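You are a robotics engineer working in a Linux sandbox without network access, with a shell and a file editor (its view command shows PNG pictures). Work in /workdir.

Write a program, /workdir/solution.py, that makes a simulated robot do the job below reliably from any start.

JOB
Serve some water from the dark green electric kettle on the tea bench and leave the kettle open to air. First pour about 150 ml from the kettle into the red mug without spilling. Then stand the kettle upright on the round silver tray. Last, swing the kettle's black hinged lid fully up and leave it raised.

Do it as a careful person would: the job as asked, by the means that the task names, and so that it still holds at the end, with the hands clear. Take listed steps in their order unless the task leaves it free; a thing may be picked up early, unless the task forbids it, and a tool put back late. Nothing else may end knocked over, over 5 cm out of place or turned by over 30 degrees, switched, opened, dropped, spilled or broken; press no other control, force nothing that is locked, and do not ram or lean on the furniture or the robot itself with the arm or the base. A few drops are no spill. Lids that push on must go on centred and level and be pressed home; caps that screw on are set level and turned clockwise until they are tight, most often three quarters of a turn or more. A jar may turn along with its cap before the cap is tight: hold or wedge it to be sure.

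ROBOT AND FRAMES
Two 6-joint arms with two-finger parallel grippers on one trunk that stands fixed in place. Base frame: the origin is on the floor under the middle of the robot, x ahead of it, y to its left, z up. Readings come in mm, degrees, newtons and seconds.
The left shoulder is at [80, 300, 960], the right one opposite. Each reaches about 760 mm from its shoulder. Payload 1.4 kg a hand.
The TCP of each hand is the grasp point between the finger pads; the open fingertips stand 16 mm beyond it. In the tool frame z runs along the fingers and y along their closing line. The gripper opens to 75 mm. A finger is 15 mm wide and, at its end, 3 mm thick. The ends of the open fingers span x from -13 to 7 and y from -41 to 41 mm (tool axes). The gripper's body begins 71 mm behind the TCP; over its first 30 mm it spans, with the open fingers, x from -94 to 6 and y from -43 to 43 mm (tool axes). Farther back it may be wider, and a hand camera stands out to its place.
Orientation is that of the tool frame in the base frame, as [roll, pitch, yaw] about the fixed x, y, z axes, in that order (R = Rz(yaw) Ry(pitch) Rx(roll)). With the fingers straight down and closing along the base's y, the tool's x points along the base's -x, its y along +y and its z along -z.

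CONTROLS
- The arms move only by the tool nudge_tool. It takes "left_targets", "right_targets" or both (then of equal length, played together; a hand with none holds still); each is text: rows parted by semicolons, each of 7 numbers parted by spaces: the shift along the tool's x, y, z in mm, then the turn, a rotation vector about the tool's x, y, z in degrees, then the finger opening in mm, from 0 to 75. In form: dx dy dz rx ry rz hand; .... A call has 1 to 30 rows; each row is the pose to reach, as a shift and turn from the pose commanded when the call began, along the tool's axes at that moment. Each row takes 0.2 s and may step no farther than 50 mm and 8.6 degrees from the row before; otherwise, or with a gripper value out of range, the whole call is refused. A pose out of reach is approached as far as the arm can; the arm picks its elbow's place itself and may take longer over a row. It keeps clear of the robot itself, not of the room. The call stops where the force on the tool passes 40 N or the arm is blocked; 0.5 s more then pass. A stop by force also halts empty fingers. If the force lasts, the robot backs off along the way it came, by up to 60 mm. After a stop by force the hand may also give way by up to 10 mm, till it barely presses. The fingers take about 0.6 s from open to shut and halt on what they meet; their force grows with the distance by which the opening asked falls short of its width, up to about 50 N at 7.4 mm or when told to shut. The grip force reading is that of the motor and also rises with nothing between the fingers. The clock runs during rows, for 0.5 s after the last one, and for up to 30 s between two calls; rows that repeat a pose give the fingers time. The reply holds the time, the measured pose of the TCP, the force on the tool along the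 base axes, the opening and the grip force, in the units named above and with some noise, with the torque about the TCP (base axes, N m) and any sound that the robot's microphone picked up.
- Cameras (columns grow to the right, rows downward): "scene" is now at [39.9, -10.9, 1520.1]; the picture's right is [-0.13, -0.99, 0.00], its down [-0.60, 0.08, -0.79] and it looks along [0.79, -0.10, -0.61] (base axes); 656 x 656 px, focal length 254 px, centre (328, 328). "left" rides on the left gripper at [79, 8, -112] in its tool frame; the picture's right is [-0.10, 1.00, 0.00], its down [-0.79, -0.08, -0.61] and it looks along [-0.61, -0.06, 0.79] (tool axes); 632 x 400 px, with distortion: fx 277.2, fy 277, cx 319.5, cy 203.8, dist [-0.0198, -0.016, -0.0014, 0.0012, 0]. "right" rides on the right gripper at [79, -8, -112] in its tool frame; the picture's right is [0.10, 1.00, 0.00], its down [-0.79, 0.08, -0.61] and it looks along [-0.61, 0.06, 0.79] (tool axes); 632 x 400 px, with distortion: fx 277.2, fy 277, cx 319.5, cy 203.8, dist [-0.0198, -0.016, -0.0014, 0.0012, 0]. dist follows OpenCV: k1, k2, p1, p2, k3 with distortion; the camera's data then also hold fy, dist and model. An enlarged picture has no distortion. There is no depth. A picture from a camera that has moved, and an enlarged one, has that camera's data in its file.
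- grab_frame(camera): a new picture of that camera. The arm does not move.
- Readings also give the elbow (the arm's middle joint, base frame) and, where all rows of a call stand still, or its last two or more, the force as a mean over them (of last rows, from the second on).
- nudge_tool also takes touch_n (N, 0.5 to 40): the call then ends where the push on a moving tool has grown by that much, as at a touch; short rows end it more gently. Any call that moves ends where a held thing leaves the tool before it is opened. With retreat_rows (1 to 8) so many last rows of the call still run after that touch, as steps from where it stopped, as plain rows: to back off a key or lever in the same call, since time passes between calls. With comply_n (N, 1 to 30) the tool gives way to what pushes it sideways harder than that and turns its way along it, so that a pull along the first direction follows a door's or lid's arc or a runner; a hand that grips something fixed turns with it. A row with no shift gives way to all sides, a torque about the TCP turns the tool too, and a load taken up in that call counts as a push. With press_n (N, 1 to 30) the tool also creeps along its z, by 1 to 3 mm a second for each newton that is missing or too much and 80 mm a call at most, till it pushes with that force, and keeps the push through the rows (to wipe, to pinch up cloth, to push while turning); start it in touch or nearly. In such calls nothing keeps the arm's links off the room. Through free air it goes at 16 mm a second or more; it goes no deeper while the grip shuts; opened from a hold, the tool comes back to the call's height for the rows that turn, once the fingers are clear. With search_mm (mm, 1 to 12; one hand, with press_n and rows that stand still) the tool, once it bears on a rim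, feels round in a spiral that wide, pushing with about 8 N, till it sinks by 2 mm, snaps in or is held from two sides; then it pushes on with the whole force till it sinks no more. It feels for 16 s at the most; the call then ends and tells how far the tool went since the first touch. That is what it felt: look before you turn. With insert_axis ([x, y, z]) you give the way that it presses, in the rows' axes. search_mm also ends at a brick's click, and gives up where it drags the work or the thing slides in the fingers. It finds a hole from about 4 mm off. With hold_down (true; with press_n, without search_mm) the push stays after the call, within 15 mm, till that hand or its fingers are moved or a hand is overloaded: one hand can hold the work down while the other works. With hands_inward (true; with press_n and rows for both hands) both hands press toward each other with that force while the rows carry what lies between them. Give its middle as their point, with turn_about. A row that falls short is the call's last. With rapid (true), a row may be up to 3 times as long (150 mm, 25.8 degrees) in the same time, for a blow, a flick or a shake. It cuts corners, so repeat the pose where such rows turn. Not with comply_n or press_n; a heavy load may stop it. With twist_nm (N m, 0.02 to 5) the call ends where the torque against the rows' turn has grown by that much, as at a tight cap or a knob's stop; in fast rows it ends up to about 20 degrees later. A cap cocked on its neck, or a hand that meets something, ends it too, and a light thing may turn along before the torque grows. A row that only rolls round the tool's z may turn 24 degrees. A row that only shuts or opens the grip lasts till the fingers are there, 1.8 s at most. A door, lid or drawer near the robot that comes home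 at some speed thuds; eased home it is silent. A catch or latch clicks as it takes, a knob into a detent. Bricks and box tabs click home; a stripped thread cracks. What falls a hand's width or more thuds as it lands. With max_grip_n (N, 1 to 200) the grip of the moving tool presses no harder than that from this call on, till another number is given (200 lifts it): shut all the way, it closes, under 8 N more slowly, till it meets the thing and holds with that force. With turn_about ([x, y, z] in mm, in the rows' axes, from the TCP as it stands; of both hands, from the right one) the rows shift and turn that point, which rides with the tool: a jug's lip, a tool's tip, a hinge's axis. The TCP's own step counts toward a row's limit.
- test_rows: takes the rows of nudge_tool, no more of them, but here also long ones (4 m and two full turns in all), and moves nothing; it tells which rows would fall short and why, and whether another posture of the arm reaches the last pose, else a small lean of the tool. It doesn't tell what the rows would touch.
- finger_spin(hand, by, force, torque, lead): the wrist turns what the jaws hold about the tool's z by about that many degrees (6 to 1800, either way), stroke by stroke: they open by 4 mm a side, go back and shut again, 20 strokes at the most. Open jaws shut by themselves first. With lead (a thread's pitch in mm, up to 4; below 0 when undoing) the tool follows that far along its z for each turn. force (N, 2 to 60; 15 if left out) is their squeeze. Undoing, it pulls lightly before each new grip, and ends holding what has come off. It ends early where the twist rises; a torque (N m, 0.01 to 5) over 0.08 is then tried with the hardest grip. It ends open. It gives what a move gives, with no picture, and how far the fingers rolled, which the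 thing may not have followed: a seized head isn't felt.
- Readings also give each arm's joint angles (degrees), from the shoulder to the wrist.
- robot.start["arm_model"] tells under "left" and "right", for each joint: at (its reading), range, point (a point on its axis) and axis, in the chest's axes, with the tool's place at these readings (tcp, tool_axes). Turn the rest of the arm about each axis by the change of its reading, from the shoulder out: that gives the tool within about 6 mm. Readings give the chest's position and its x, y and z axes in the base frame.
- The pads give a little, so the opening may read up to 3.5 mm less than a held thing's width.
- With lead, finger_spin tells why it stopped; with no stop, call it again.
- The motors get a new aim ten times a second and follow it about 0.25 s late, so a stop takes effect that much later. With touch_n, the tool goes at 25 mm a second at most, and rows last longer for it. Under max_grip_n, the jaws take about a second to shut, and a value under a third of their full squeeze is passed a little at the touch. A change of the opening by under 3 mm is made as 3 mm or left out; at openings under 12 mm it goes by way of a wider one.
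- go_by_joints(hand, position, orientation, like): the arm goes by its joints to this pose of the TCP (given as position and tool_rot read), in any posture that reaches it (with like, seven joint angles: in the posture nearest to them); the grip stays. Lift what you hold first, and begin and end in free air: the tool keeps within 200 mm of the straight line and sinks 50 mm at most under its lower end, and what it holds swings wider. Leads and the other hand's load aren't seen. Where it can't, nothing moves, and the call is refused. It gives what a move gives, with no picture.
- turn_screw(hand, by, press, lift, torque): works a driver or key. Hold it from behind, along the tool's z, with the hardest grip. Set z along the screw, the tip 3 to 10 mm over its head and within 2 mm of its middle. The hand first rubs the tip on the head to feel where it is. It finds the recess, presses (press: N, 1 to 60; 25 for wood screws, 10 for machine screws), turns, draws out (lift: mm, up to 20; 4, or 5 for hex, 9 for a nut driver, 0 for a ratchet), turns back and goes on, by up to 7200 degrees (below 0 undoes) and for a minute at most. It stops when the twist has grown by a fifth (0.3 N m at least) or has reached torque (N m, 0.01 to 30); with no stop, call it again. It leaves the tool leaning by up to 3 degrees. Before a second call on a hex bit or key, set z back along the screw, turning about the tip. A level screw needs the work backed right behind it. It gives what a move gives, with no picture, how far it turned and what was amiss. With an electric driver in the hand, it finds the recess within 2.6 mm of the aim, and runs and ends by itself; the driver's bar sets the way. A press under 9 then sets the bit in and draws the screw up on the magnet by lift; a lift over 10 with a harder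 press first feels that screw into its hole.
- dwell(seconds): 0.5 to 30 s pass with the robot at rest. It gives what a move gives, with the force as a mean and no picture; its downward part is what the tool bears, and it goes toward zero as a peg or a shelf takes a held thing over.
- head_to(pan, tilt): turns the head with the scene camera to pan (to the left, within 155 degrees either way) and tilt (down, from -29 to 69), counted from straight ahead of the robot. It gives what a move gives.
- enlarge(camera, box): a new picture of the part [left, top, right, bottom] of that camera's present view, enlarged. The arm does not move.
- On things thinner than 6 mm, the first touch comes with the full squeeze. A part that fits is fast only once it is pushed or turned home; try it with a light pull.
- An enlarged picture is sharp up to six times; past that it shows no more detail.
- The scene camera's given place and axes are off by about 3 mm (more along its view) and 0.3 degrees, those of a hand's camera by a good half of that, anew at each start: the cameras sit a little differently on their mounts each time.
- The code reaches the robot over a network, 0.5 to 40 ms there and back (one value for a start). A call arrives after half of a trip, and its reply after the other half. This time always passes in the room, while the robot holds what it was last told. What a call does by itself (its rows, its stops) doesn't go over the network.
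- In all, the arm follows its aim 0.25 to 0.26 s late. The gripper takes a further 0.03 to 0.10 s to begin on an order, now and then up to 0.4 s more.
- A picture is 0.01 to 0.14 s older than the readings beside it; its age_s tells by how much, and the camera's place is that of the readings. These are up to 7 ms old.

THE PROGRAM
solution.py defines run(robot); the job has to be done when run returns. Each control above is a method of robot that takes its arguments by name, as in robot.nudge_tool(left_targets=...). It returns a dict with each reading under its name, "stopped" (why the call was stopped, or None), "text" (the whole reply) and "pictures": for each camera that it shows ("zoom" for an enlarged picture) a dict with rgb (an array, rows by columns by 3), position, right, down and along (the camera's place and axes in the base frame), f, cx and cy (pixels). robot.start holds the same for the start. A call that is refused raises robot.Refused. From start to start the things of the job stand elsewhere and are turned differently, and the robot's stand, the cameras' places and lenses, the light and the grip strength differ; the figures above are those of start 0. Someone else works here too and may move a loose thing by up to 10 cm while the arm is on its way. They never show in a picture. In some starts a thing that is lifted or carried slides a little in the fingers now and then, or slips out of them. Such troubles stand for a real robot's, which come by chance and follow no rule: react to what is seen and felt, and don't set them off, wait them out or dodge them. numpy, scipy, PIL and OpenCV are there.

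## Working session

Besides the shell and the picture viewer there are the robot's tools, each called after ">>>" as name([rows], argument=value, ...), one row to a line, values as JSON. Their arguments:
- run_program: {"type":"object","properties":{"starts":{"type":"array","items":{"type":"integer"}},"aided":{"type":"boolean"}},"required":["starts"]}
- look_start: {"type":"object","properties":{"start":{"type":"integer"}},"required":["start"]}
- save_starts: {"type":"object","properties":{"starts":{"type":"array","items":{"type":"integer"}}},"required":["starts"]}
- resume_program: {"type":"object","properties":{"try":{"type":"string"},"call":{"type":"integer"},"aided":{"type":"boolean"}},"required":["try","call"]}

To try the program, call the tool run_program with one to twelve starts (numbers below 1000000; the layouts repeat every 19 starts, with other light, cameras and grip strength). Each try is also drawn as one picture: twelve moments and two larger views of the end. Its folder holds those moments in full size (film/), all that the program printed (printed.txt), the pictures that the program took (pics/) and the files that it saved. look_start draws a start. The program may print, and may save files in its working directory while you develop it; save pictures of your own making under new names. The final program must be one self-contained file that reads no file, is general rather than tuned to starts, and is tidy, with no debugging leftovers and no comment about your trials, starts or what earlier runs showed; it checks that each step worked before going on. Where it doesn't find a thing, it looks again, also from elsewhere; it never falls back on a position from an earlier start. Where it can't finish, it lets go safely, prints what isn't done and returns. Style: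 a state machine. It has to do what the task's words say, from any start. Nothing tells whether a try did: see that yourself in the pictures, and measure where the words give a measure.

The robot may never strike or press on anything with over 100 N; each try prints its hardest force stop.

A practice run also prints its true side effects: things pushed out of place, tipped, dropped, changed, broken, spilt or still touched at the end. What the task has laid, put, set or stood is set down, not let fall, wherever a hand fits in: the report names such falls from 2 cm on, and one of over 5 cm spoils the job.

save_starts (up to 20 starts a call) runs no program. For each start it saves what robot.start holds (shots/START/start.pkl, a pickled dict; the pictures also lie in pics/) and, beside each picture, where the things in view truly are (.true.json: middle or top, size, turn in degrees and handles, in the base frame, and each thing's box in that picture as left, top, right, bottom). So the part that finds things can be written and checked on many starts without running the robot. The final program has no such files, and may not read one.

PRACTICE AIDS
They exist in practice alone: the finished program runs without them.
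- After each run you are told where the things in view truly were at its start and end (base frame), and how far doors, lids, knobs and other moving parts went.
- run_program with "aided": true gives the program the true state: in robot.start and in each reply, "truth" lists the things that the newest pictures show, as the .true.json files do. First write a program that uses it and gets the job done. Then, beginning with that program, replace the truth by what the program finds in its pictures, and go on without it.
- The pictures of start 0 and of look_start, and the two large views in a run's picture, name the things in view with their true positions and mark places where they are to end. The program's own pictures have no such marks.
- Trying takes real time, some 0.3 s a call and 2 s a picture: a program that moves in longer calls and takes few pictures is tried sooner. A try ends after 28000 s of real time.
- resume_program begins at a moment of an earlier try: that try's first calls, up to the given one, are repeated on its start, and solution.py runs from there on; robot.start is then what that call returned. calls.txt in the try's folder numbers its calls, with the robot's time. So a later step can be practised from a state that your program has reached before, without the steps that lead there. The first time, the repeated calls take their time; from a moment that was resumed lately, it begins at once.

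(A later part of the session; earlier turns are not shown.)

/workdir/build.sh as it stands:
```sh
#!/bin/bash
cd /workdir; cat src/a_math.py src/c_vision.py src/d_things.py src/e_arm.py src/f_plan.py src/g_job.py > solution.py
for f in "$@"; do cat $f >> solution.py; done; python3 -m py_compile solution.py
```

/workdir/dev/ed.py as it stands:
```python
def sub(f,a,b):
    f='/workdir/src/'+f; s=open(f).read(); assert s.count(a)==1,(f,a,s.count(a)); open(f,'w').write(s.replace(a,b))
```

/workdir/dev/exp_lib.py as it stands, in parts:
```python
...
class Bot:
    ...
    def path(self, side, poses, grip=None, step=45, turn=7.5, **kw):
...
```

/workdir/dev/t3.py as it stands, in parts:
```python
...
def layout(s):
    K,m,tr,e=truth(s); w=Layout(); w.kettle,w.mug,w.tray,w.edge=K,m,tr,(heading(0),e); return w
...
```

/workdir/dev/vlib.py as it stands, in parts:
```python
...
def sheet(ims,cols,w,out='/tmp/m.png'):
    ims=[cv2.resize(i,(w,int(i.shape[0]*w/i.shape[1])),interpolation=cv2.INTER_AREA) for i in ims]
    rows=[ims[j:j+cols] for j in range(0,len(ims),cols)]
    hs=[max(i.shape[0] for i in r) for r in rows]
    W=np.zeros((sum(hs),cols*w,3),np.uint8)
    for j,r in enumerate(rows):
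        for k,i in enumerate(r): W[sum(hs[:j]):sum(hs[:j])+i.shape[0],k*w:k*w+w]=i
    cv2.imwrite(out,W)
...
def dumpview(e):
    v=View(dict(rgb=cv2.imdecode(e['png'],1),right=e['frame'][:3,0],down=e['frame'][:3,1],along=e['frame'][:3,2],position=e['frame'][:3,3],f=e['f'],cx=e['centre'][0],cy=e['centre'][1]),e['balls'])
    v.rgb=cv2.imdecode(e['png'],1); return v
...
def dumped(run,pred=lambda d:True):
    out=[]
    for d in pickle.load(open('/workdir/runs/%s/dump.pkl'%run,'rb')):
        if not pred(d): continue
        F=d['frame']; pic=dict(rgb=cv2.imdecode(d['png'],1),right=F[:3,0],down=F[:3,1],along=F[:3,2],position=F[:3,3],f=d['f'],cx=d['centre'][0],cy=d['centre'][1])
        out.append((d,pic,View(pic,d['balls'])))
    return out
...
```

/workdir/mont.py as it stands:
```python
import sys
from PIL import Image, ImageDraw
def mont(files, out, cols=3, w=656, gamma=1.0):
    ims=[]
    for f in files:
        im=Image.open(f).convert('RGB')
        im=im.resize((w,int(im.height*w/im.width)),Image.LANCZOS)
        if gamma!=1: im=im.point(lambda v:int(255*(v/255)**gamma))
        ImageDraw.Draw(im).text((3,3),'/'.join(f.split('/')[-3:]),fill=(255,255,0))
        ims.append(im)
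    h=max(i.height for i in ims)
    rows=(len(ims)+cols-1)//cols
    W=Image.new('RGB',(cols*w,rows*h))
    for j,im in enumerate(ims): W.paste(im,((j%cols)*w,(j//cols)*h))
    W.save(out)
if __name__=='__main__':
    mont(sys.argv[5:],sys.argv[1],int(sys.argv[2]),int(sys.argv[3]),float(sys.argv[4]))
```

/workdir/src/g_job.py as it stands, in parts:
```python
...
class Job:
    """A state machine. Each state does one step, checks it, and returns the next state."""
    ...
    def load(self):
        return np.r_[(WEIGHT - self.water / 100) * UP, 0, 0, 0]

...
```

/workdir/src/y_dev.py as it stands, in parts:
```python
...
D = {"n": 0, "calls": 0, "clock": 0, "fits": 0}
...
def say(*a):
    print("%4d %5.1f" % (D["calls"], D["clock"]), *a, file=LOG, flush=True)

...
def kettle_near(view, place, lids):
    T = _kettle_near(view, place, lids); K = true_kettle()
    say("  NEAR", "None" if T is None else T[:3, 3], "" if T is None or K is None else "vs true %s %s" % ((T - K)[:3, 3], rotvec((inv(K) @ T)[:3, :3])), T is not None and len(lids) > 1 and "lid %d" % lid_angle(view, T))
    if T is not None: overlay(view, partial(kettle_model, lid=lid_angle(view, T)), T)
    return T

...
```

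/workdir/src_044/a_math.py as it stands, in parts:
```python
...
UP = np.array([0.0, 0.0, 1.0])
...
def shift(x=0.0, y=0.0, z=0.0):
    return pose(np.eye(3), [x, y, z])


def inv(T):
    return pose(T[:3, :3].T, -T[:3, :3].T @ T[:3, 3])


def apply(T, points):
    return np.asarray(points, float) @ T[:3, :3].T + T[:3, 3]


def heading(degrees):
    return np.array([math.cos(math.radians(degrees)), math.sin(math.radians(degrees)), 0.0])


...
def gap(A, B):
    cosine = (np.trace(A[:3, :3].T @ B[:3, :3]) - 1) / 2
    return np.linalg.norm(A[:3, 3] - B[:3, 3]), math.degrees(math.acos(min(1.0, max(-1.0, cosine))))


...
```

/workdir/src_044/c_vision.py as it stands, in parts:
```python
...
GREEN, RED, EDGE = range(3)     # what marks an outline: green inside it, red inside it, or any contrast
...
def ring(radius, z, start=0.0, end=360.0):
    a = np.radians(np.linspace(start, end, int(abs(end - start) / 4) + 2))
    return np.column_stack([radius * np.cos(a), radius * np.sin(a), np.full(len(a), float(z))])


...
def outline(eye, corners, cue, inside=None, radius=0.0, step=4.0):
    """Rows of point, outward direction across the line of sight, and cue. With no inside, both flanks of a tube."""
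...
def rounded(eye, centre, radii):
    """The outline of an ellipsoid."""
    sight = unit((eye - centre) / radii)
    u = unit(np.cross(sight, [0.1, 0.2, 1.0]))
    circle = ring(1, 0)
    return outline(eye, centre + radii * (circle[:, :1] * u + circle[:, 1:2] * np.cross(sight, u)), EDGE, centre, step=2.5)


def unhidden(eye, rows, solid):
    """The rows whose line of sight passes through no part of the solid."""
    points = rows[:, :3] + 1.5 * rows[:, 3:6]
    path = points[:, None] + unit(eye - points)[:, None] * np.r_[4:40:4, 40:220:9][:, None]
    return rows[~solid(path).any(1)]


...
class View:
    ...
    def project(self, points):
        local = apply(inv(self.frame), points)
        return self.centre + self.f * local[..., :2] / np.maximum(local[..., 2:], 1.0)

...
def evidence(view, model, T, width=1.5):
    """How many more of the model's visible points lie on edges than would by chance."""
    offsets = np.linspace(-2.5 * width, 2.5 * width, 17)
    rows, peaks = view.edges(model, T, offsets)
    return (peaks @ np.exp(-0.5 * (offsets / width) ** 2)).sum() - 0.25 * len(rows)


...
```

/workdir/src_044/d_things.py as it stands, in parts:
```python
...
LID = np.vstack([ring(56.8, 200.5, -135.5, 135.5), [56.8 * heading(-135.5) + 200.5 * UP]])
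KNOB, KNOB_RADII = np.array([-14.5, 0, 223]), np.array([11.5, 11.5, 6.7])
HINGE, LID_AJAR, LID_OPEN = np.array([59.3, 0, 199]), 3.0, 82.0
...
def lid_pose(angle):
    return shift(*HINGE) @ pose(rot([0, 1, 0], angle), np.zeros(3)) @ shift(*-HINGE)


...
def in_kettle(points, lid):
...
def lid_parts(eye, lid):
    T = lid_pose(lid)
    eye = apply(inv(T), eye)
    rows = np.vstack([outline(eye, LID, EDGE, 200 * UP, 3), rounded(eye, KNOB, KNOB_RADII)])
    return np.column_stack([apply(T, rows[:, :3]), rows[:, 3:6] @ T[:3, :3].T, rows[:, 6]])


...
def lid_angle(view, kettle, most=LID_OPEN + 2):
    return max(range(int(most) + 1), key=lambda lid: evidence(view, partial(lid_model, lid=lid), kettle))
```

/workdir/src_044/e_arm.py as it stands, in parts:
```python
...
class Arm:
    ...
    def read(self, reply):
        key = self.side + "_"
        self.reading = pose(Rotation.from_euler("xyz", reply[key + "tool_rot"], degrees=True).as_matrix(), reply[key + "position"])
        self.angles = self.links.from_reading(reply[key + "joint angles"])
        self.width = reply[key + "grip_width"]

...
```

```bash
cd /workdir && python3 mont.py /tmp/m.png 3 600 1 runs/047_start128/fit_248.jpg runs/047_start128/fit_305.jpg runs/047_start128/fit_332.jpg; ls runs/047_start128/pics | sed -n '1,3p'; ls runs/047_start128/pics | tail -12; cat dev/vlib.py
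```

```text
010_zoom.json
010_zoom.png
015_zoom.json
355_zoom.json
355_zoom.png
359_zoom.json
359_zoom.png
372_scene.json
372_scene.png
373_zoom.json
373_zoom.png
374_zoom.json
374_zoom.png
375_zoom.json
375_zoom.png
import pickle,sys,json,glob,os,time
for f in ('a_math','c_vision','d_things','e_arm','f_plan'):
    if os.path.exists('/workdir/src/%s.py'%f): exec(open('/workdir/src/%s.py'%f).read())
np.set_printoptions(precision=1,suppress=True,linewidth=200)
NONE=np.zeros((0,4))
def loadpic(f):
    c=json.load(open(f+'.json')); c['rgb']=cv2.imread(f+'.png')[:,:,::-1].copy()
    if 'dist' in c:
        Km=np.array([[c['f'],0,c['cx']],[0,c['fy'],c['cy']],[0,0,1]]); K2=Km.copy(); K2[1,1]=c['f']
        c['rgb']=cv2.undistort(c['rgb'],Km,np.array(c['dist'],float),None,K2)
    return c
def overlay(pic,view,items,S=1,gamma=0.7):
    im=cv2.resize((255*(pic['rgb']/255.)**gamma).astype(np.uint8)[:,:,::-1],None,fx=S,fy=S,interpolation=cv2.INTER_CUBIC)
    for model,T,*col in items:
        off=np.linspace(-3,3,25)
        rows,peaks=view.edges(model,T,off)
        ok=(peaks@np.exp(-0.5*(off/0.6)**2))>0.15
        for (u,v),o in zip((view.project(apply(T,rows[:,:3]))+.5)*S-.5,ok):
            cv2.circle(im,(int(round(u*4)),int(round(v*4))),4,col[0] if col else (0,255,255) if o else (255,0,255),-1,cv2.LINE_AA,2)
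    return im
def sheet(ims,cols,w,out='/tmp/m.png'):
    ims=[cv2.resize(i,(w,int(i.shape[0]*w/i.shape[1])),interpolation=cv2.INTER_AREA) for i in ims]
    rows=[ims[j:j+cols] for j in range(0,len(ims),cols)]
    hs=[max(i.shape[0] for i in r) for r in rows]
    W=np.zeros((sum(hs),cols*w,3),np.uint8)
    for j,r in enumerate(rows):
        for k,i in enumerate(r): W[sum(hs[:j]):sum(hs[:j])+i.shape[0],k*w:k*w+w]=i
    cv2.imwrite(out,W)
def diff(A,B):
    D=inv(A)@B
    return np.r_[D[:3,3],rotvec(D[:3,:3])]
def plot(curves,xr,yr,W=900,H=400,gx=10,gy=0.05):
    im=np.full((H,W,3),255,np.uint8)
    X=lambda x:int((x-xr[0])/(xr[1]-xr[0])*W); Y=lambda y:int(H-(y-yr[0])/(yr[1]-yr[0])*H)
    for x in np.arange(math.ceil(xr[0]/gx)*gx,xr[1],gx): cv2.line(im,(X(x),0),(X(x),H),(220,)*3); cv2.putText(im,'%g'%x,(X(x),H-4),0,.4,(0,0,0))
    for y in np.arange(math.ceil(yr[0]/gy)*gy,yr[1],gy): cv2.line(im,(0,Y(y)),(W,Y(y)),(220,)*3); cv2.putText(im,'%.2f'%y,(0,Y(y)),0,.4,(0,0,0))
    for i,(x,y) in enumerate(curves):
        col=cv2.cvtColor(np.uint8([[[int(150*i/max(1,len(curves)-1)),255,200]]]),cv2.COLOR_HSV2BGR)[0,0].tolist()
        cv2.polylines(im,[np.array([[X(a),Y(b)] for a,b in zip(x,y)],np.int32)],False,col,1,cv2.LINE_AA)
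    return im
def dumpview(e):
    v=View(dict(rgb=cv2.imdecode(e['png'],1),right=e['frame'][:3,0],down=e['frame'][:3,1],along=e['frame'][:3,2],position=e['frame'][:3,3],f=e['f'],cx=e['centre'][0],cy=e['centre'][1]),e['balls'])
    v.rgb=cv2.imdecode(e['png'],1); return v
def dumps(pat):
    for f in sorted(glob.glob('/workdir/runs/'+pat+'/dump.pkl')): yield f.split('/')[-2],pickle.load(open(f,'rb'))
def residuals(v,model,T,reach=5):
    off=np.linspace(-reach,reach,int(reach*8)+1); rows,peaks=v.edges(model,T,off)
    w=peaks*np.exp(-0.5*(off/3)**2); i=w.argmax(1); ok=peaks[np.arange(len(i)),i]>0.2
    return rows,np.where(ok,off[i],np.nan)
def dumped(run,pred=lambda d:True):
    out=[]
    for d in pickle.load(open('/workdir/runs/%s/dump.pkl'%run,'rb')):
        if not pred(d): continue
        F=d['frame']; pic=dict(rgb=cv2.imdecode(d['png'],1),right=F[:3,0],down=F[:3,1],along=F[:3,2],position=F[:3,3],f=d['f'],cx=d['centre'][0],cy=d['centre'][1])
        out.append((d,pic,View(pic,d['balls'])))
    return out
def agreement(view, model, T):
    offsets = np.linspace(-4, 4, 17)
    rows, peaks = view.edges(model, T, offsets)
    return (peaks @ np.exp(-0.5 * (offsets / 1.5) ** 2)).sum() / max(len(rows), 30)
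```

View /tmp/m.png

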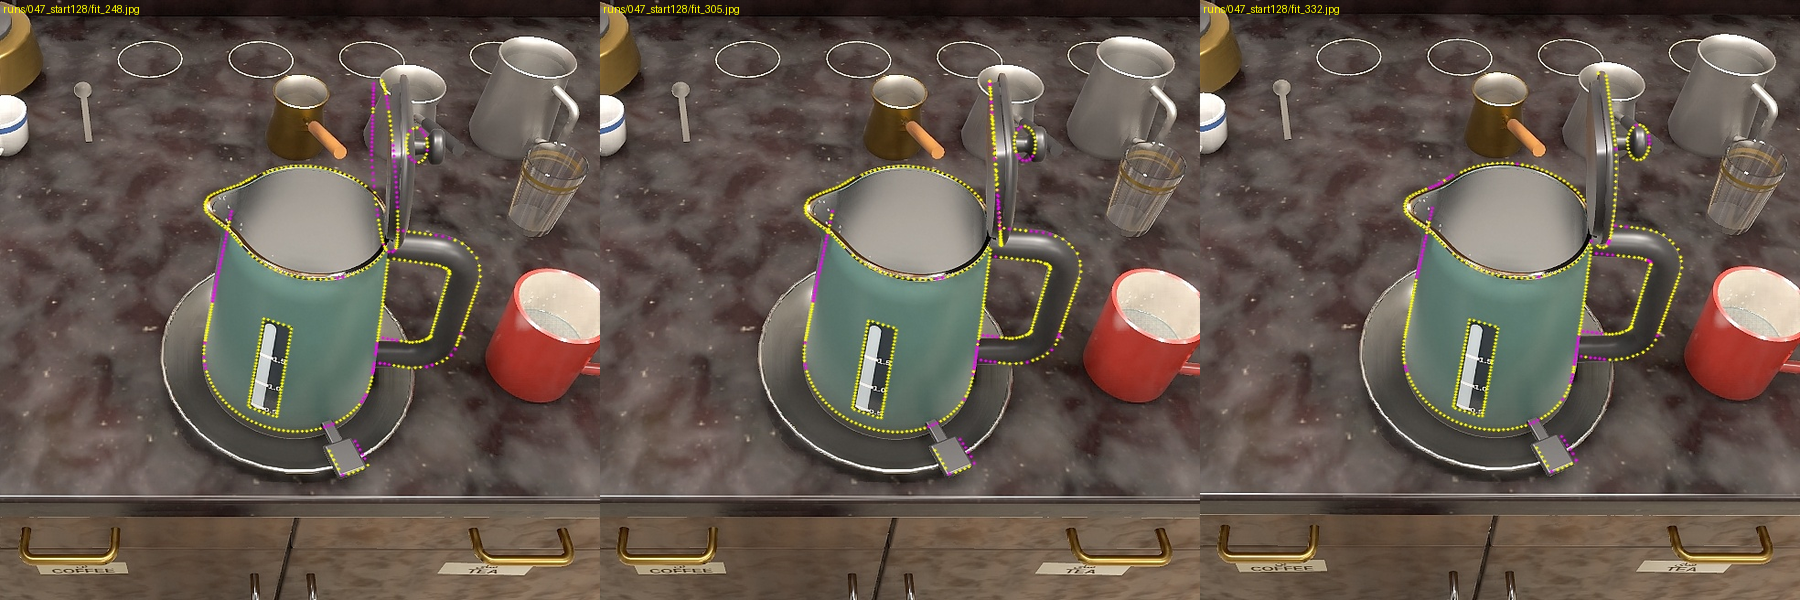

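```bash
cd /workdir && cat > dev/lidset.py <<'E'
exec(open('/workdir/dev/vlib.py').read())
import re
def lidset(pats=('04[1-9]*','05*')):
    out=[]
    for pat in pats:
      for r in sorted(glob.glob('/workdir/runs/'+pat)):
        if not os.path.exists(r+'/dump.pkl'): continue
        L=open(r+'/log.txt').read().splitlines()
        lids={}; now=0
        for l in L:
            m=re.search(r'lid (-?[\d]+\.\d)',l)
            if m: now=float(m[1])
            if 'NEAR' in l and re.search(r'lid \d+$',l): lids[int(l.split()[0])]=now
        for d,pic,v in dumped(r.split('/')[-1],lambda d:d['who']=='kettle_near' and d['call'] in lids):
            out.append((r.split('/')[-1],d,pic,v,lids[d['call']]))
    return out
E
cat > /tmp/l1.py <<'E'
exec(open('/workdir/dev/lidset.py').read())
S=lidset(); print(len(S))
ims=[]; keep=[]
for r,d,pic,v,lid in S:
    K=kettle_near(v,d['T'][:3,3],(0.0,LID_OPEN))
    keep.append((r,d,K,lid))
    if lid>60:
        c=v.project(apply(K,[55,0,255])).astype(int); h=95
        ims.append(cv2.resize((255*(pic['rgb'][max(0,c[1]-h):c[1]+h,c[0]-h:c[0]+h,::-1]/255.)**0.7).astype(np.uint8),(380,380),interpolation=cv2.INTER_CUBIC))
pickle.dump(keep,open('/tmp/lidset.pkl','wb'))
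sheet(ims[:20],5,380)
E
python3 /tmp/l1.py
```

```text
37
```

View /tmp/m.png

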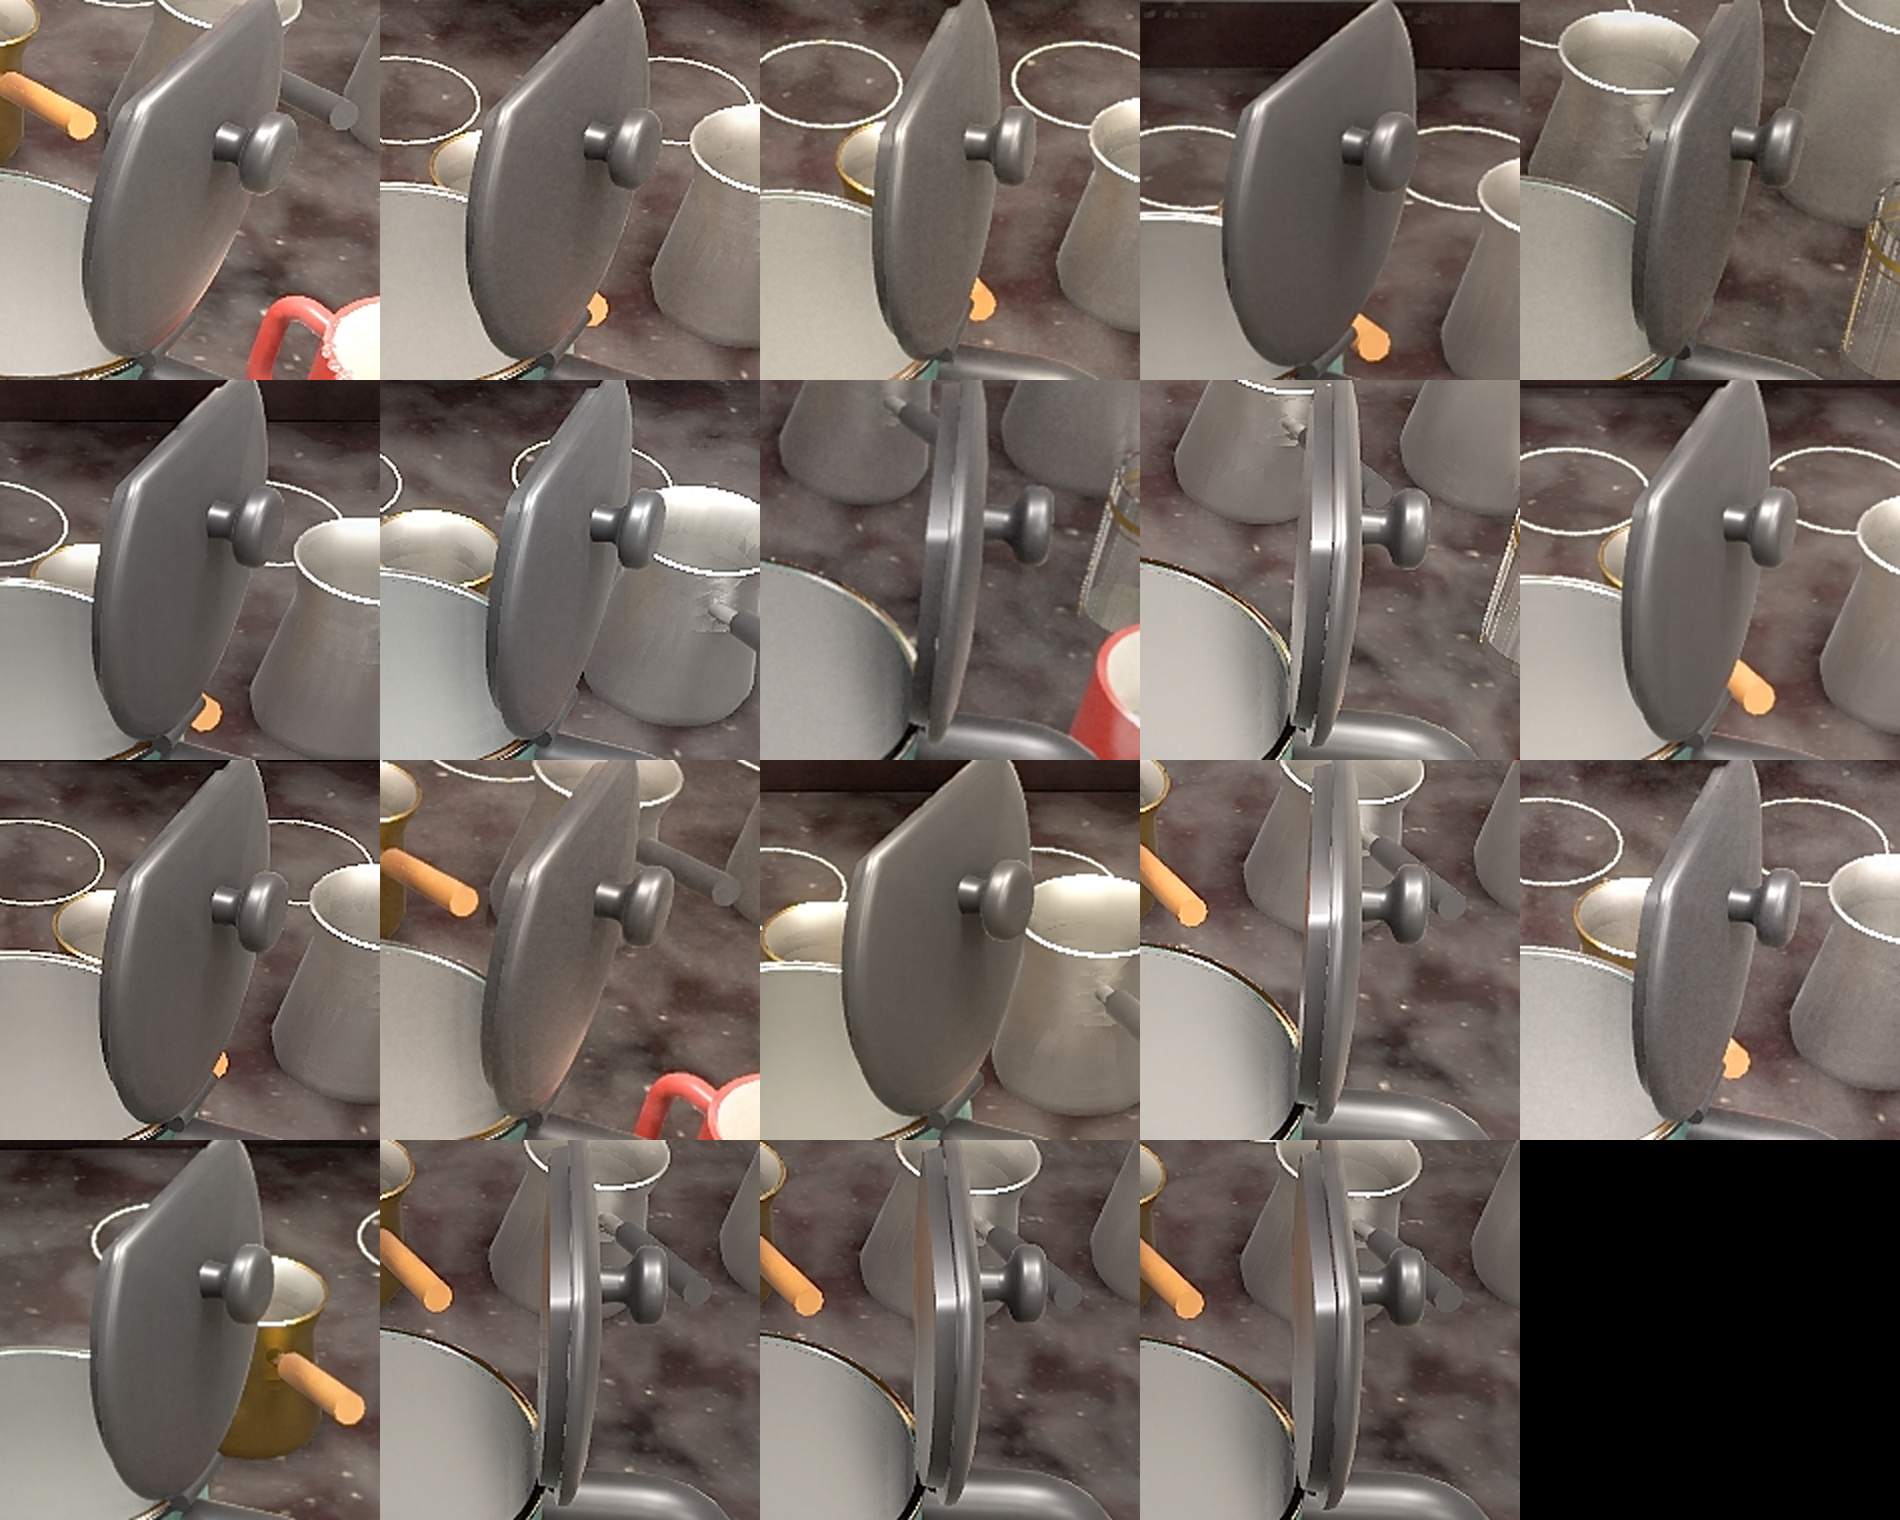

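```bash
cd /workdir && cat > /tmp/l2.py <<'E'
exec(open('/workdir/dev/lidset.py').read())
keep=pickle.load(open('/tmp/lidset.pkl','rb'))
V=[dumpview(d) for r,d,K,lid in keep]
def mk(plugr,plugz,kw,neck):
    PLUG=np.vstack([ring(plugr,plugz,-137,137),[plugr*heading(-137)+plugz*UP]])
    def model(eye,lid):
        T=lid_pose(lid); e=apply(inv(T),eye)
        parts=[outline(e,LID,EDGE,200*UP,3)]+[rounded(e,KNOB,KNOB_RADII)]*kw
        if plugr: parts.append(outline(e,PLUG,EDGE,200*UP))
        if neck: parts+= [outline(e,[KNOB-16*UP,KNOB-7*UP],EDGE,radius=5.5,step=2)]*kw
        rows=np.vstack(parts)
        rows=np.column_stack([apply(T,rows[:,:3]),rows[:,3:6]@T[:3,:3].T,rows[:,6]])
        return unhidden(eye,rows,lambda p:in_kettle(p,lid))
    return model
for args in [(0,0,1,0),(0,0,3,0),(0,0,3,1),(56,191,1,0),(56,191,2,0),(56,191,3,0),(56,191,3,1),(56,190,3,0),(56,192,3,0)]:
    m=mk(*args); o=[];mg=[]
    for v,(r,d,K,lid) in zip(V,keep):
        if lid<60: continue
        A=np.arange(66,87); ev=np.array([evidence(v,partial(m,lid=a),K) for a in A])
        o.append(A[ev.argmax()]); mg.append(int(ev[A>=79].max()-ev[A<78].max()))
    print(args,o,mg)
E
python3 /tmp/l2.py
```

```text
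(0, 0, 1, 0) [np.int64(82), np.int64(81), np.int64(82), np.int64(82), np.int64(82), np.int64(82), np.int64(82), np.int64(80), np.int64(82), np.int64(82), np.int64(83), np.int64(82), np.int64(82), np.int64(80), np.int64(82), np.int64(82), np.int64(73), np.int64(82), np.int64(82)] [30, 27, 32, 42, 29, 30, 22, 11, 5, 31, 31, 28, 32, 12, 37, 35, -3, 1, 3]
(0, 0, 3, 0) [np.int64(82), np.int64(82), np.int64(82), np.int64(82), np.int64(79), np.int64(82), np.int64(82), np.int64(81), np.int64(82), np.int64(82), np.int64(84), np.int64(82), np.int64(82), np.int64(82), np.int64(82), np.int64(82), np.int64(73), np.int64(82), np.int64(82)] [41, 36, 46, 50, 33, 41, 40, 9, 8, 43, 46, 41, 48, 8, 54, 55, 0, 5, 7]
(0, 0, 3, 1) [np.int64(82), np.int64(82), np.int64(82), np.int64(82), np.int64(79), np.int64(82), np.int64(82), np.int64(81), np.int64(82), np.int64(82), np.int64(84), np.int64(81), np.int64(82), np.int64(82), np.int64(82), np.int64(82), np.int64(82), np.int64(82), np.int64(82)] [50, 47, 58, 63, 37, 53, 52, 17, 17, 55, 58, 49, 54, 13, 68, 67, 2, 11, 11]
(56, 191, 1, 0) [np.int64(83), np.int64(83), np.int64(83), np.int64(84), np.int64(82), np.int64(83), np.int64(83), np.int64(84), np.int64(83), np.int64(83), np.int64(85), np.int64(83), np.int64(82), np.int64(84), np.int64(83), np.int64(82), np.int64(83), np.int64(83), np.int64(82)] [36, 36, 47, 46, 41, 42, 41, 36, 31, 46, 37, 35, 45, 28, 44, 39, 20, 12, 12]
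(56, 191, 2, 0) [np.int64(83), np.int64(83), np.int64(83), np.int64(84), np.int64(82), np.int64(83), np.int64(83), np.int64(84), np.int64(83), np.int64(83), np.int64(84), np.int64(83), np.int64(82), np.int64(84), np.int64(83), np.int64(82), np.int64(83), np.int64(83), np.int64(82)] [40, 40, 53, 51, 41, 48, 48, 36, 29, 51, 42, 40, 53, 26, 49, 50, 18, 14, 14]
(56, 191, 3, 0) [np.int64(82), np.int64(83), np.int64(83), np.int64(84), np.int64(82), np.int64(83), np.int64(83), np.int64(84), np.int64(82), np.int64(83), np.int64(84), np.int64(82), np.int64(82), np.int64(84), np.int64(83), np.int64(82), np.int64(83), np.int64(83), np.int64(82)] [44, 44, 59, 57, 42, 53, 55, 35, 30, 55, 49, 45, 61, 25, 54, 60, 15, 15, 16]
(56, 191, 3, 1) [np.int64(82), np.int64(83), np.int64(83), np.int64(84), np.int64(82), np.int64(83), np.int64(83), np.int64(84), np.int64(82), np.int64(83), np.int64(84), np.int64(83), np.int64(82), np.int64(84), np.int64(83), np.int64(82), np.int64(83), np.int64(83), np.int64(82)] [54, 52, 70, 70, 48, 63, 68, 46, 39, 66, 61, 53, 67, 30, 71, 71, 23, 23, 20]
(56, 190, 3, 0) [np.int64(82), np.int64(83), np.int64(83), np.int64(83), np.int64(82), np.int64(83), np.int64(83), np.int64(85), np.int64(82), np.int64(83), np.int64(84), np.int64(81), np.int64(82), np.int64(84), np.int64(82), np.int64(82), np.int64(82), np.int64(82), np.int64(82)] [43, 39, 56, 53, 37, 47, 50, 32, 28, 49, 44, 43, 55, 18, 46, 60, 13, 18, 18]
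(56, 192, 3, 0) [np.int64(83), np.int64(83), np.int64(82), np.int64(83), np.int64(82), np.int64(83), np.int64(82), np.int64(82), np.int64(82), np.int64(83), np.int64(84), np.int64(82), np.int64(82), np.int64(83), np.int64(83), np.int64(82), np.int64(82), np.int64(82), np.int64(82)] [48, 48, 61, 64, 46, 58, 57, 45, 31, 59, 56, 49, 65, 33, 58, 63, 21, 17, 19]
```

```bash
cd /workdir && python3 - <<'E'
exec(open('dev/ed.py').read())
sub('d_things.py','''    rows = np.vstack([outline(eye, LID, EDGE, 200 * UP, 3), rounded(eye, KNOB, KNOB_RADII)])
''','''    plug = [outline(eye, LID - 8.5 * UP, EDGE, 200 * UP)] if lid > 30 else []
    rows = np.vstack([outline(eye, LID, EDGE, 200 * UP, 3), rounded(eye, KNOB, KNOB_RADII), *plug])
''')
E
cat > /tmp/l3.py <<'E'
exec(open('/workdir/dev/lidset.py').read())
keep=pickle.load(open('/tmp/lidset.pkl','rb'))
o=[]
for r,d,K0,lid in keep:
    v=dumpview(d); K=kettle_near(v,d['T'][:3,3],(0.0,LID_OPEN)); o.append('%d:%d(%.1f)'%(round(lid),lid_angle(v,K),gap(K,K0)[0]))
print(*o)
E
python3 /tmp/l3.py
```

```text
3:2(0.0) 82:83(0.5) 3:2(0.0) 82:83(0.5) 3:2(0.0) 82:82(0.7) 3:2(0.0) 82:82(2.0) 3:2(0.0) 82:82(0.4) 3:2(0.0) 82:83(0.6) 3:2(0.0) 82:82(0.5) 3:2(0.0) 82:81(3.3) 3:2(0.0) 82:82(0.2) 3:2(0.0) 82:82(0.4) 3:2(0.0) 82:83(1.5) 3:1(0.0) 82:82(0.4) 3:2(0.0) 82:82(0.2) 3:2(0.0) 82:82(0.5) 3:2(0.0) 82:82(1.1) 3:2(0.0) 82:82(1.5) 3:2(0.0) 82:82(2.0) 3:2(0.0) 82:82(3.3) 82:82(0.4)
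```

```bash
cd /workdir && cat > src/z_move.py <<'E'

_rng = None
def _jolt(job, size):
    global _rng
    if _rng is None: _rng = np.random.default_rng(int(abs(job.robot.start["left_position"][0]) * 1000))
    return size * heading(_rng.uniform(0, 360))
_survey = Job.survey
def survey(self):
    r = _survey(self)
    if self.rounds == 1:
        d = _jolt(self, 70); self.layout.kettle = shift(*d) @ self.layout.kettle; say("  JOLT kettle", d)
    return r
Job.survey = survey
_carry = Job.carry
def carry(self):
    if D.get("mj"): return _carry(self)
    D["mj"] = 1
    d = _jolt(self, 80); self.layout.mug = self.layout.mug + d; say("  JOLT mug", d)
    self.mug_moved = lambda: False
    try: return _carry(self)
    finally: del self.mug_moved
Job.carry = carry
_place = Job.place
def place(self):
    if D.get("tj"): return _place(self)
    D["tj"] = 1
    d = _jolt(self, 80); self.layout.tray = self.layout.tray + d; say("  JOLT tray", d)
    def once():
        del self.tray_moved
    self.tray_moved = once
    return _place(self)
Job.place = place
E
./build.sh src/y_dev.py src/z_move.py
```

```text
(no output)
```

>>> run_program(starts=[134,137,140,142], aided=true)

```text
start 134: the program ran to its end; ended at 61 s after 41 calls; force stops 0; side effects: kettle is still touched; picture: runs/048_start134/film.png
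truly, at the start (base frame, mm): kettle middle [550.0, 149.0, 1018.0], turned -90.0 degrees; mug middle [531.0, -308.0, 969.0], turned 104.0 degrees; serving tray top [550.0, -60.0, 922.0], turned 0.0 degrees; kettle lid middle [551.0, 177.0, 1119.0], turned to -0.0 degrees (shut 0.0, open 82.0); kettle switch middle [453.0, 125.0, 942.0], turned to -0.0 degrees (shut 0.0, open 14.0); saucer middle [670.0, 280.0, 928.0], turned -115.0 degrees; spoons drawer middle [528.0, 121.0, 764.0], slid to 0.0 (shut 0.0, open 336.0); tokens drawer middle [528.0, -330.0, 764.0], slid to 0.0 (shut 0.0, open 336.0); tea glass middle [660.0, -380.0, 966.0], turned 150.0 degrees; serving tray middle [550.0, -60.0, 930.0], turned 0.0 degrees
truly, at the end (base frame, mm): kettle middle [482.0, 6.0, 1101.0], turned -118.0 degrees; mug middle [531.0, -308.0, 969.0], turned 104.0 degrees; serving tray top [550.0, -60.0, 922.0], turned 0.0 degrees; kettle lid middle [504.0, 45.0, 1195.0], turned to -0.0 degrees (shut 0.0, open 82.0); kettle switch middle [379.0, 19.0, 1031.0], turned to -0.0 degrees (shut 0.0, open 14.0); serving tray middle [550.0, -60.0, 930.0], turned 0.0 degrees; coffee pot middle [749.0, -139.0, 972.0], turned -80.0 degrees; tea glass middle [660.0, -380.0, 966.0], turned 150.0 degrees; coffee pot middle [748.0, -265.0, 978.0], turned -85.0 degrees; spoons drawer middle [528.0, 121.0, 764.0], slid to 0.0 (shut 0.0, open 336.0)
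truly, parts that move: kettle lid turns from 0 (shut) to 82 (open) degrees: -0 at the start, -0 to -0 on the way, -0 at the end; kettle switch turns from 0 (shut) to 14 (open) degrees: -0 at the start, -0 to -0 on the way, -0 at the end; spoons drawer slides from 0 (shut) to 336 (open) mm: 0 at the start, 0 to 0 on the way, 0 at the end; tokens drawer slides from 0 (shut) to 336 (open) mm: 0 at the start, 0 to 0 on the way, 0 at the end; sugar plunger slides from 0 (shut) to 12 (open) mm: -0 at the start, -0 to -0 on the way, -0 at the end; coffee plunger slides from 0 (shut) to 12 (open) mm: -0 at the start, -0 to -0 on the way, -0 at the end; coffee plate dial turns from 0 (shut) to 160 (open) degrees: 0 at the start, 0 to 0 on the way, 0 at the end
Trouble in take: the kettle is not where it was
CRASH ^^^^^^^^^^^^^^^^^^^^^^^^^^^^^^^^^^^^^^^^^^^
        left=own(job.left), right=own(job.right), head=own(job.head), layout=own(job.layout))))
        ^^^^^^^^^^^^^^^^^^^^^^^^^^^^^^^^^^^^^^^^^^^^^^^^^^^^^^^^^^^^^^^^^^^^^^^^^^^^^^^^^^^^^^
AttributeError: Can't get local object 'carry.<locals>.<lambda>'

start 137: the program ran to its end; ended at 162 s after 106 calls; force stops 0; side effects: kettle is still touched; picture: runs/048_start137/film.png
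truly, at the start (base frame, mm): kettle middle [502.0, 183.0, 1018.0], turned 91.0 degrees; mug middle [565.0, -303.0, 969.0], turned -91.0 degrees; serving tray top [550.0, -60.0, 922.0], turned 0.0 degrees; kettle lid middle [501.0, 155.0, 1119.0], turned to -0.0 degrees (shut 0.0, open 82.0); saucer middle [670.0, 280.0, 928.0], turned -115.0 degrees; spoons drawer middle [528.0, 121.0, 764.0], slid to 0.0 (shut 0.0, open 336.0); tokens drawer middle [528.0, -330.0, 764.0], slid to 0.0 (shut 0.0, open 336.0); tea glass middle [660.0, -380.0, 966.0], turned 150.0 degrees; serving tray middle [550.0, -60.0, 930.0], turned 0.0 degrees
truly, at the end (base frame, mm): kettle middle [473.0, 2.0, 1128.0], turned -113.0 degrees; mug middle [565.0, -303.0, 969.0], turned -91.0 degrees; serving tray top [550.0, -60.0, 922.0], turned 0.0 degrees; kettle lid middle [493.0, 46.0, 1221.0], turned to -0.0 degrees (shut 0.0, open 82.0); kettle switch middle [368.0, 5.0, 1060.0], turned to -0.0 degrees (shut 0.0, open 14.0); serving tray middle [550.0, -60.0, 930.0], turned 0.0 degrees; coffee pot middle [749.0, -139.0, 972.0], turned -80.0 degrees; tea glass middle [660.0, -380.0, 966.0], turned 150.0 degrees; coffee pot middle [748.0, -265.0, 978.0], turned -85.0 degrees
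truly, parts that move: kettle lid turns from 0 (shut) to 82 (open) degrees: -0 at the start, -0 to -0 on the way, -0 at the end; spoons drawer slides from 0 (shut) to 336 (open) mm: 0 at the start, 0 to 0 on the way, 0 at the end; tokens drawer slides from 0 (shut) to 336 (open) mm: 0 at the start, 0 to 0 on the way, 0 at the end; coffee plate dial turns from 0 (shut) to 160 (open) degrees: 0 at the start, 0 to 0 on the way, 0 at the end; gas knob turns from 0 (shut) to 160 (open) degrees: 0 at the start, 0 to 0 on the way, 0 at the end; kettle switch turns from 0 (shut) to 14 (open) degrees: 0 at the start, 0 to 0 on the way, -0 at the end
Trouble in turn: the kettle is not where it was
CRASH ^^^^^^^^^^^^^^^^^^^^^^^^^^^^^^^^^^^^^^^^^^^
        left=own(job.left), right=own(job.right), head=own(job.head), layout=own(job.layout))))
        ^^^^^^^^^^^^^^^^^^^^^^^^^^^^^^^^^^^^^^^^^^^^^^^^^^^^^^^^^^^^^^^^^^^^^^^^^^^^^^^^^^^^^^
AttributeError: Can't get local object 'carry.<locals>.<lambda>'

start 140: the program ran to its end; ended at 93 s after 58 calls; force stops 0; side effects: kettle is still touched; picture: runs/048_start140/film.png
truly, at the start (base frame, mm): kettle middle [525.0, 274.0, 1018.0], turned -178.0 degrees; mug middle [599.0, -282.0, 969.0], turned 17.0 degrees; serving tray top [650.0, -60.0, 922.0], turned 0.0 degrees; kettle lid middle [553.0, 274.0, 1119.0], turned to -0.0 degrees (shut 0.0, open 82.0); kettle switch middle [497.0, 370.0, 942.0], turned to -0.0 degrees (shut 0.0, open 14.0); tokens drawer middle [628.0, -330.0, 764.0], slid to 0.0 (shut 0.0, open 336.0); spoons drawer middle [628.0, 121.0, 764.0], slid to 0.0 (shut 0.0, open 336.0); saucer middle [770.0, 280.0, 928.0], turned -115.0 degrees; serving tray middle [650.0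, -60.0, 930.0], turned 0.0 degrees
truly, at the end (base frame, mm): kettle middle [545.0, -66.0, 1197.0], turned -126.0 degrees; kettle lid middle [582.0, -21.0, 1284.0], turned to -0.0 degrees (shut 0.0, open 82.0); kettle switch middle [439.0, -44.0, 1135.0], turned to -0.0 degrees (shut 0.0, open 14.0); serving tray middle [650.0, -60.0, 930.0], turned 0.0 degrees; tea glass middle [760.0, -380.0, 966.0], turned 150.0 degrees
truly, parts that move: kettle lid turns from 0 (shut) to 82 (open) degrees: -0 at the start, -0 to -0 on the way, -0 at the end; kettle switch turns from 0 (shut) to 14 (open) degrees: -0 at the start, -0 to -0 on the way, -0 at the end; tokens drawer slides from 0 (shut) to 336 (open) mm: 0 at the start, 0 to 0 on the way, 0 at the end; spoons drawer slides from 0 (shut) to 336 (open) mm: 0 at the start, 0 to 0 on the way, 0 at the end
Trouble in turn: the kettle is not where it was
CRASH ^^^^^^^^^^^^^^^^^^^^^^^^^^^^^^^^^^^^^^^^^^^
        left=own(job.left), right=own(job.right), head=own(job.head), layout=own(job.layout))))
        ^^^^^^^^^^^^^^^^^^^^^^^^^^^^^^^^^^^^^^^^^^^^^^^^^^^^^^^^^^^^^^^^^^^^^^^^^^^^^^^^^^^^^^
AttributeError: Can't get local object 'carry.<locals>.<lambda>'

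start 142: the program ran to its end; ended at 531 s after 352 calls; force stops 0; side effects: none; picture: runs/048_start142/film.png
truly, at the start (base frame, mm): kettle middle [443.0, 250.0, 1018.0], turned 92.0 degrees; mug middle [485.0, -245.0, 969.0], turned 179.0 degrees; serving tray top [438.0, -21.0, 922.0], turned 100.0 degrees; kettle lid middle [443.0, 222.0, 1119.0], turned to -0.0 degrees (shut 0.0, open 82.0); kettle switch middle [539.0, 277.0, 942.0], turned to -0.0 degrees (shut 0.0, open 14.0); saucer middle [670.0, 280.0, 928.0], turned -115.0 degrees; tokens drawer middle [528.0, -330.0, 764.0], slid to 0.0 (shut 0.0, open 336.0); serving tray middle [438.0, -21.0, 930.0], turned 100.0 degrees; spoons drawer middle [528.0, 121.0, 764.0], slid to 0.0 (shut 0.0, open 336.0); tea glass middle [660.0, -380.0, 966.0], turned 150.0 degrees
truly, at the end (base frame, mm): kettle middle [450.0, 181.0, 1018.0], turned -88.0 degrees; mug middle [485.0, -245.0, 969.0], turned 179.0 degrees; serving tray top [438.0, -21.0, 922.0], turned 100.0 degrees; kettle lid middle [450.0, 209.0, 1119.0], turned to -0.0 degrees (shut 0.0, open 82.0); kettle switch middle [354.0, 154.0, 942.0], turned to 0.0 degrees (shut 0.0, open 14.0)
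truly, parts that move: kettle lid turns from 0 (shut) to 82 (open) degrees: -0 at the start, -0 to -0 on the way, -0 at the end; kettle switch turns from 0 (shut) to 14 (open) degrees: -0 at the start, -0 to -0 on the way, 0 at the end; tokens drawer slides from 0 (shut) to 336 (open) mm: 0 at the start, 0 to 0 on the way, 0 at the end; spoons drawer slides from 0 (shut) to 336 (open) mm: 0 at the start, 0 to 0 on the way, 0 at the end; gas knob turns from 0 (shut) to 160 (open) degrees: 0 at the start, 0 to 0 on the way, 0 at the end; spark button slides from 0 (shut) to 4 (open) mm: -0 at the start, -0 to -0 on the way, -0 at the end; coffee plate dial turns from 0 (shut) to 160 (open) degrees: 0 at the start, 0 to 0 on the way, 0 at the end
Trouble in turn: the kettle is not where it was
Not done: pouring the water into the mug
Not done: standing the kettle on the tray
Not done: raising the lid
```

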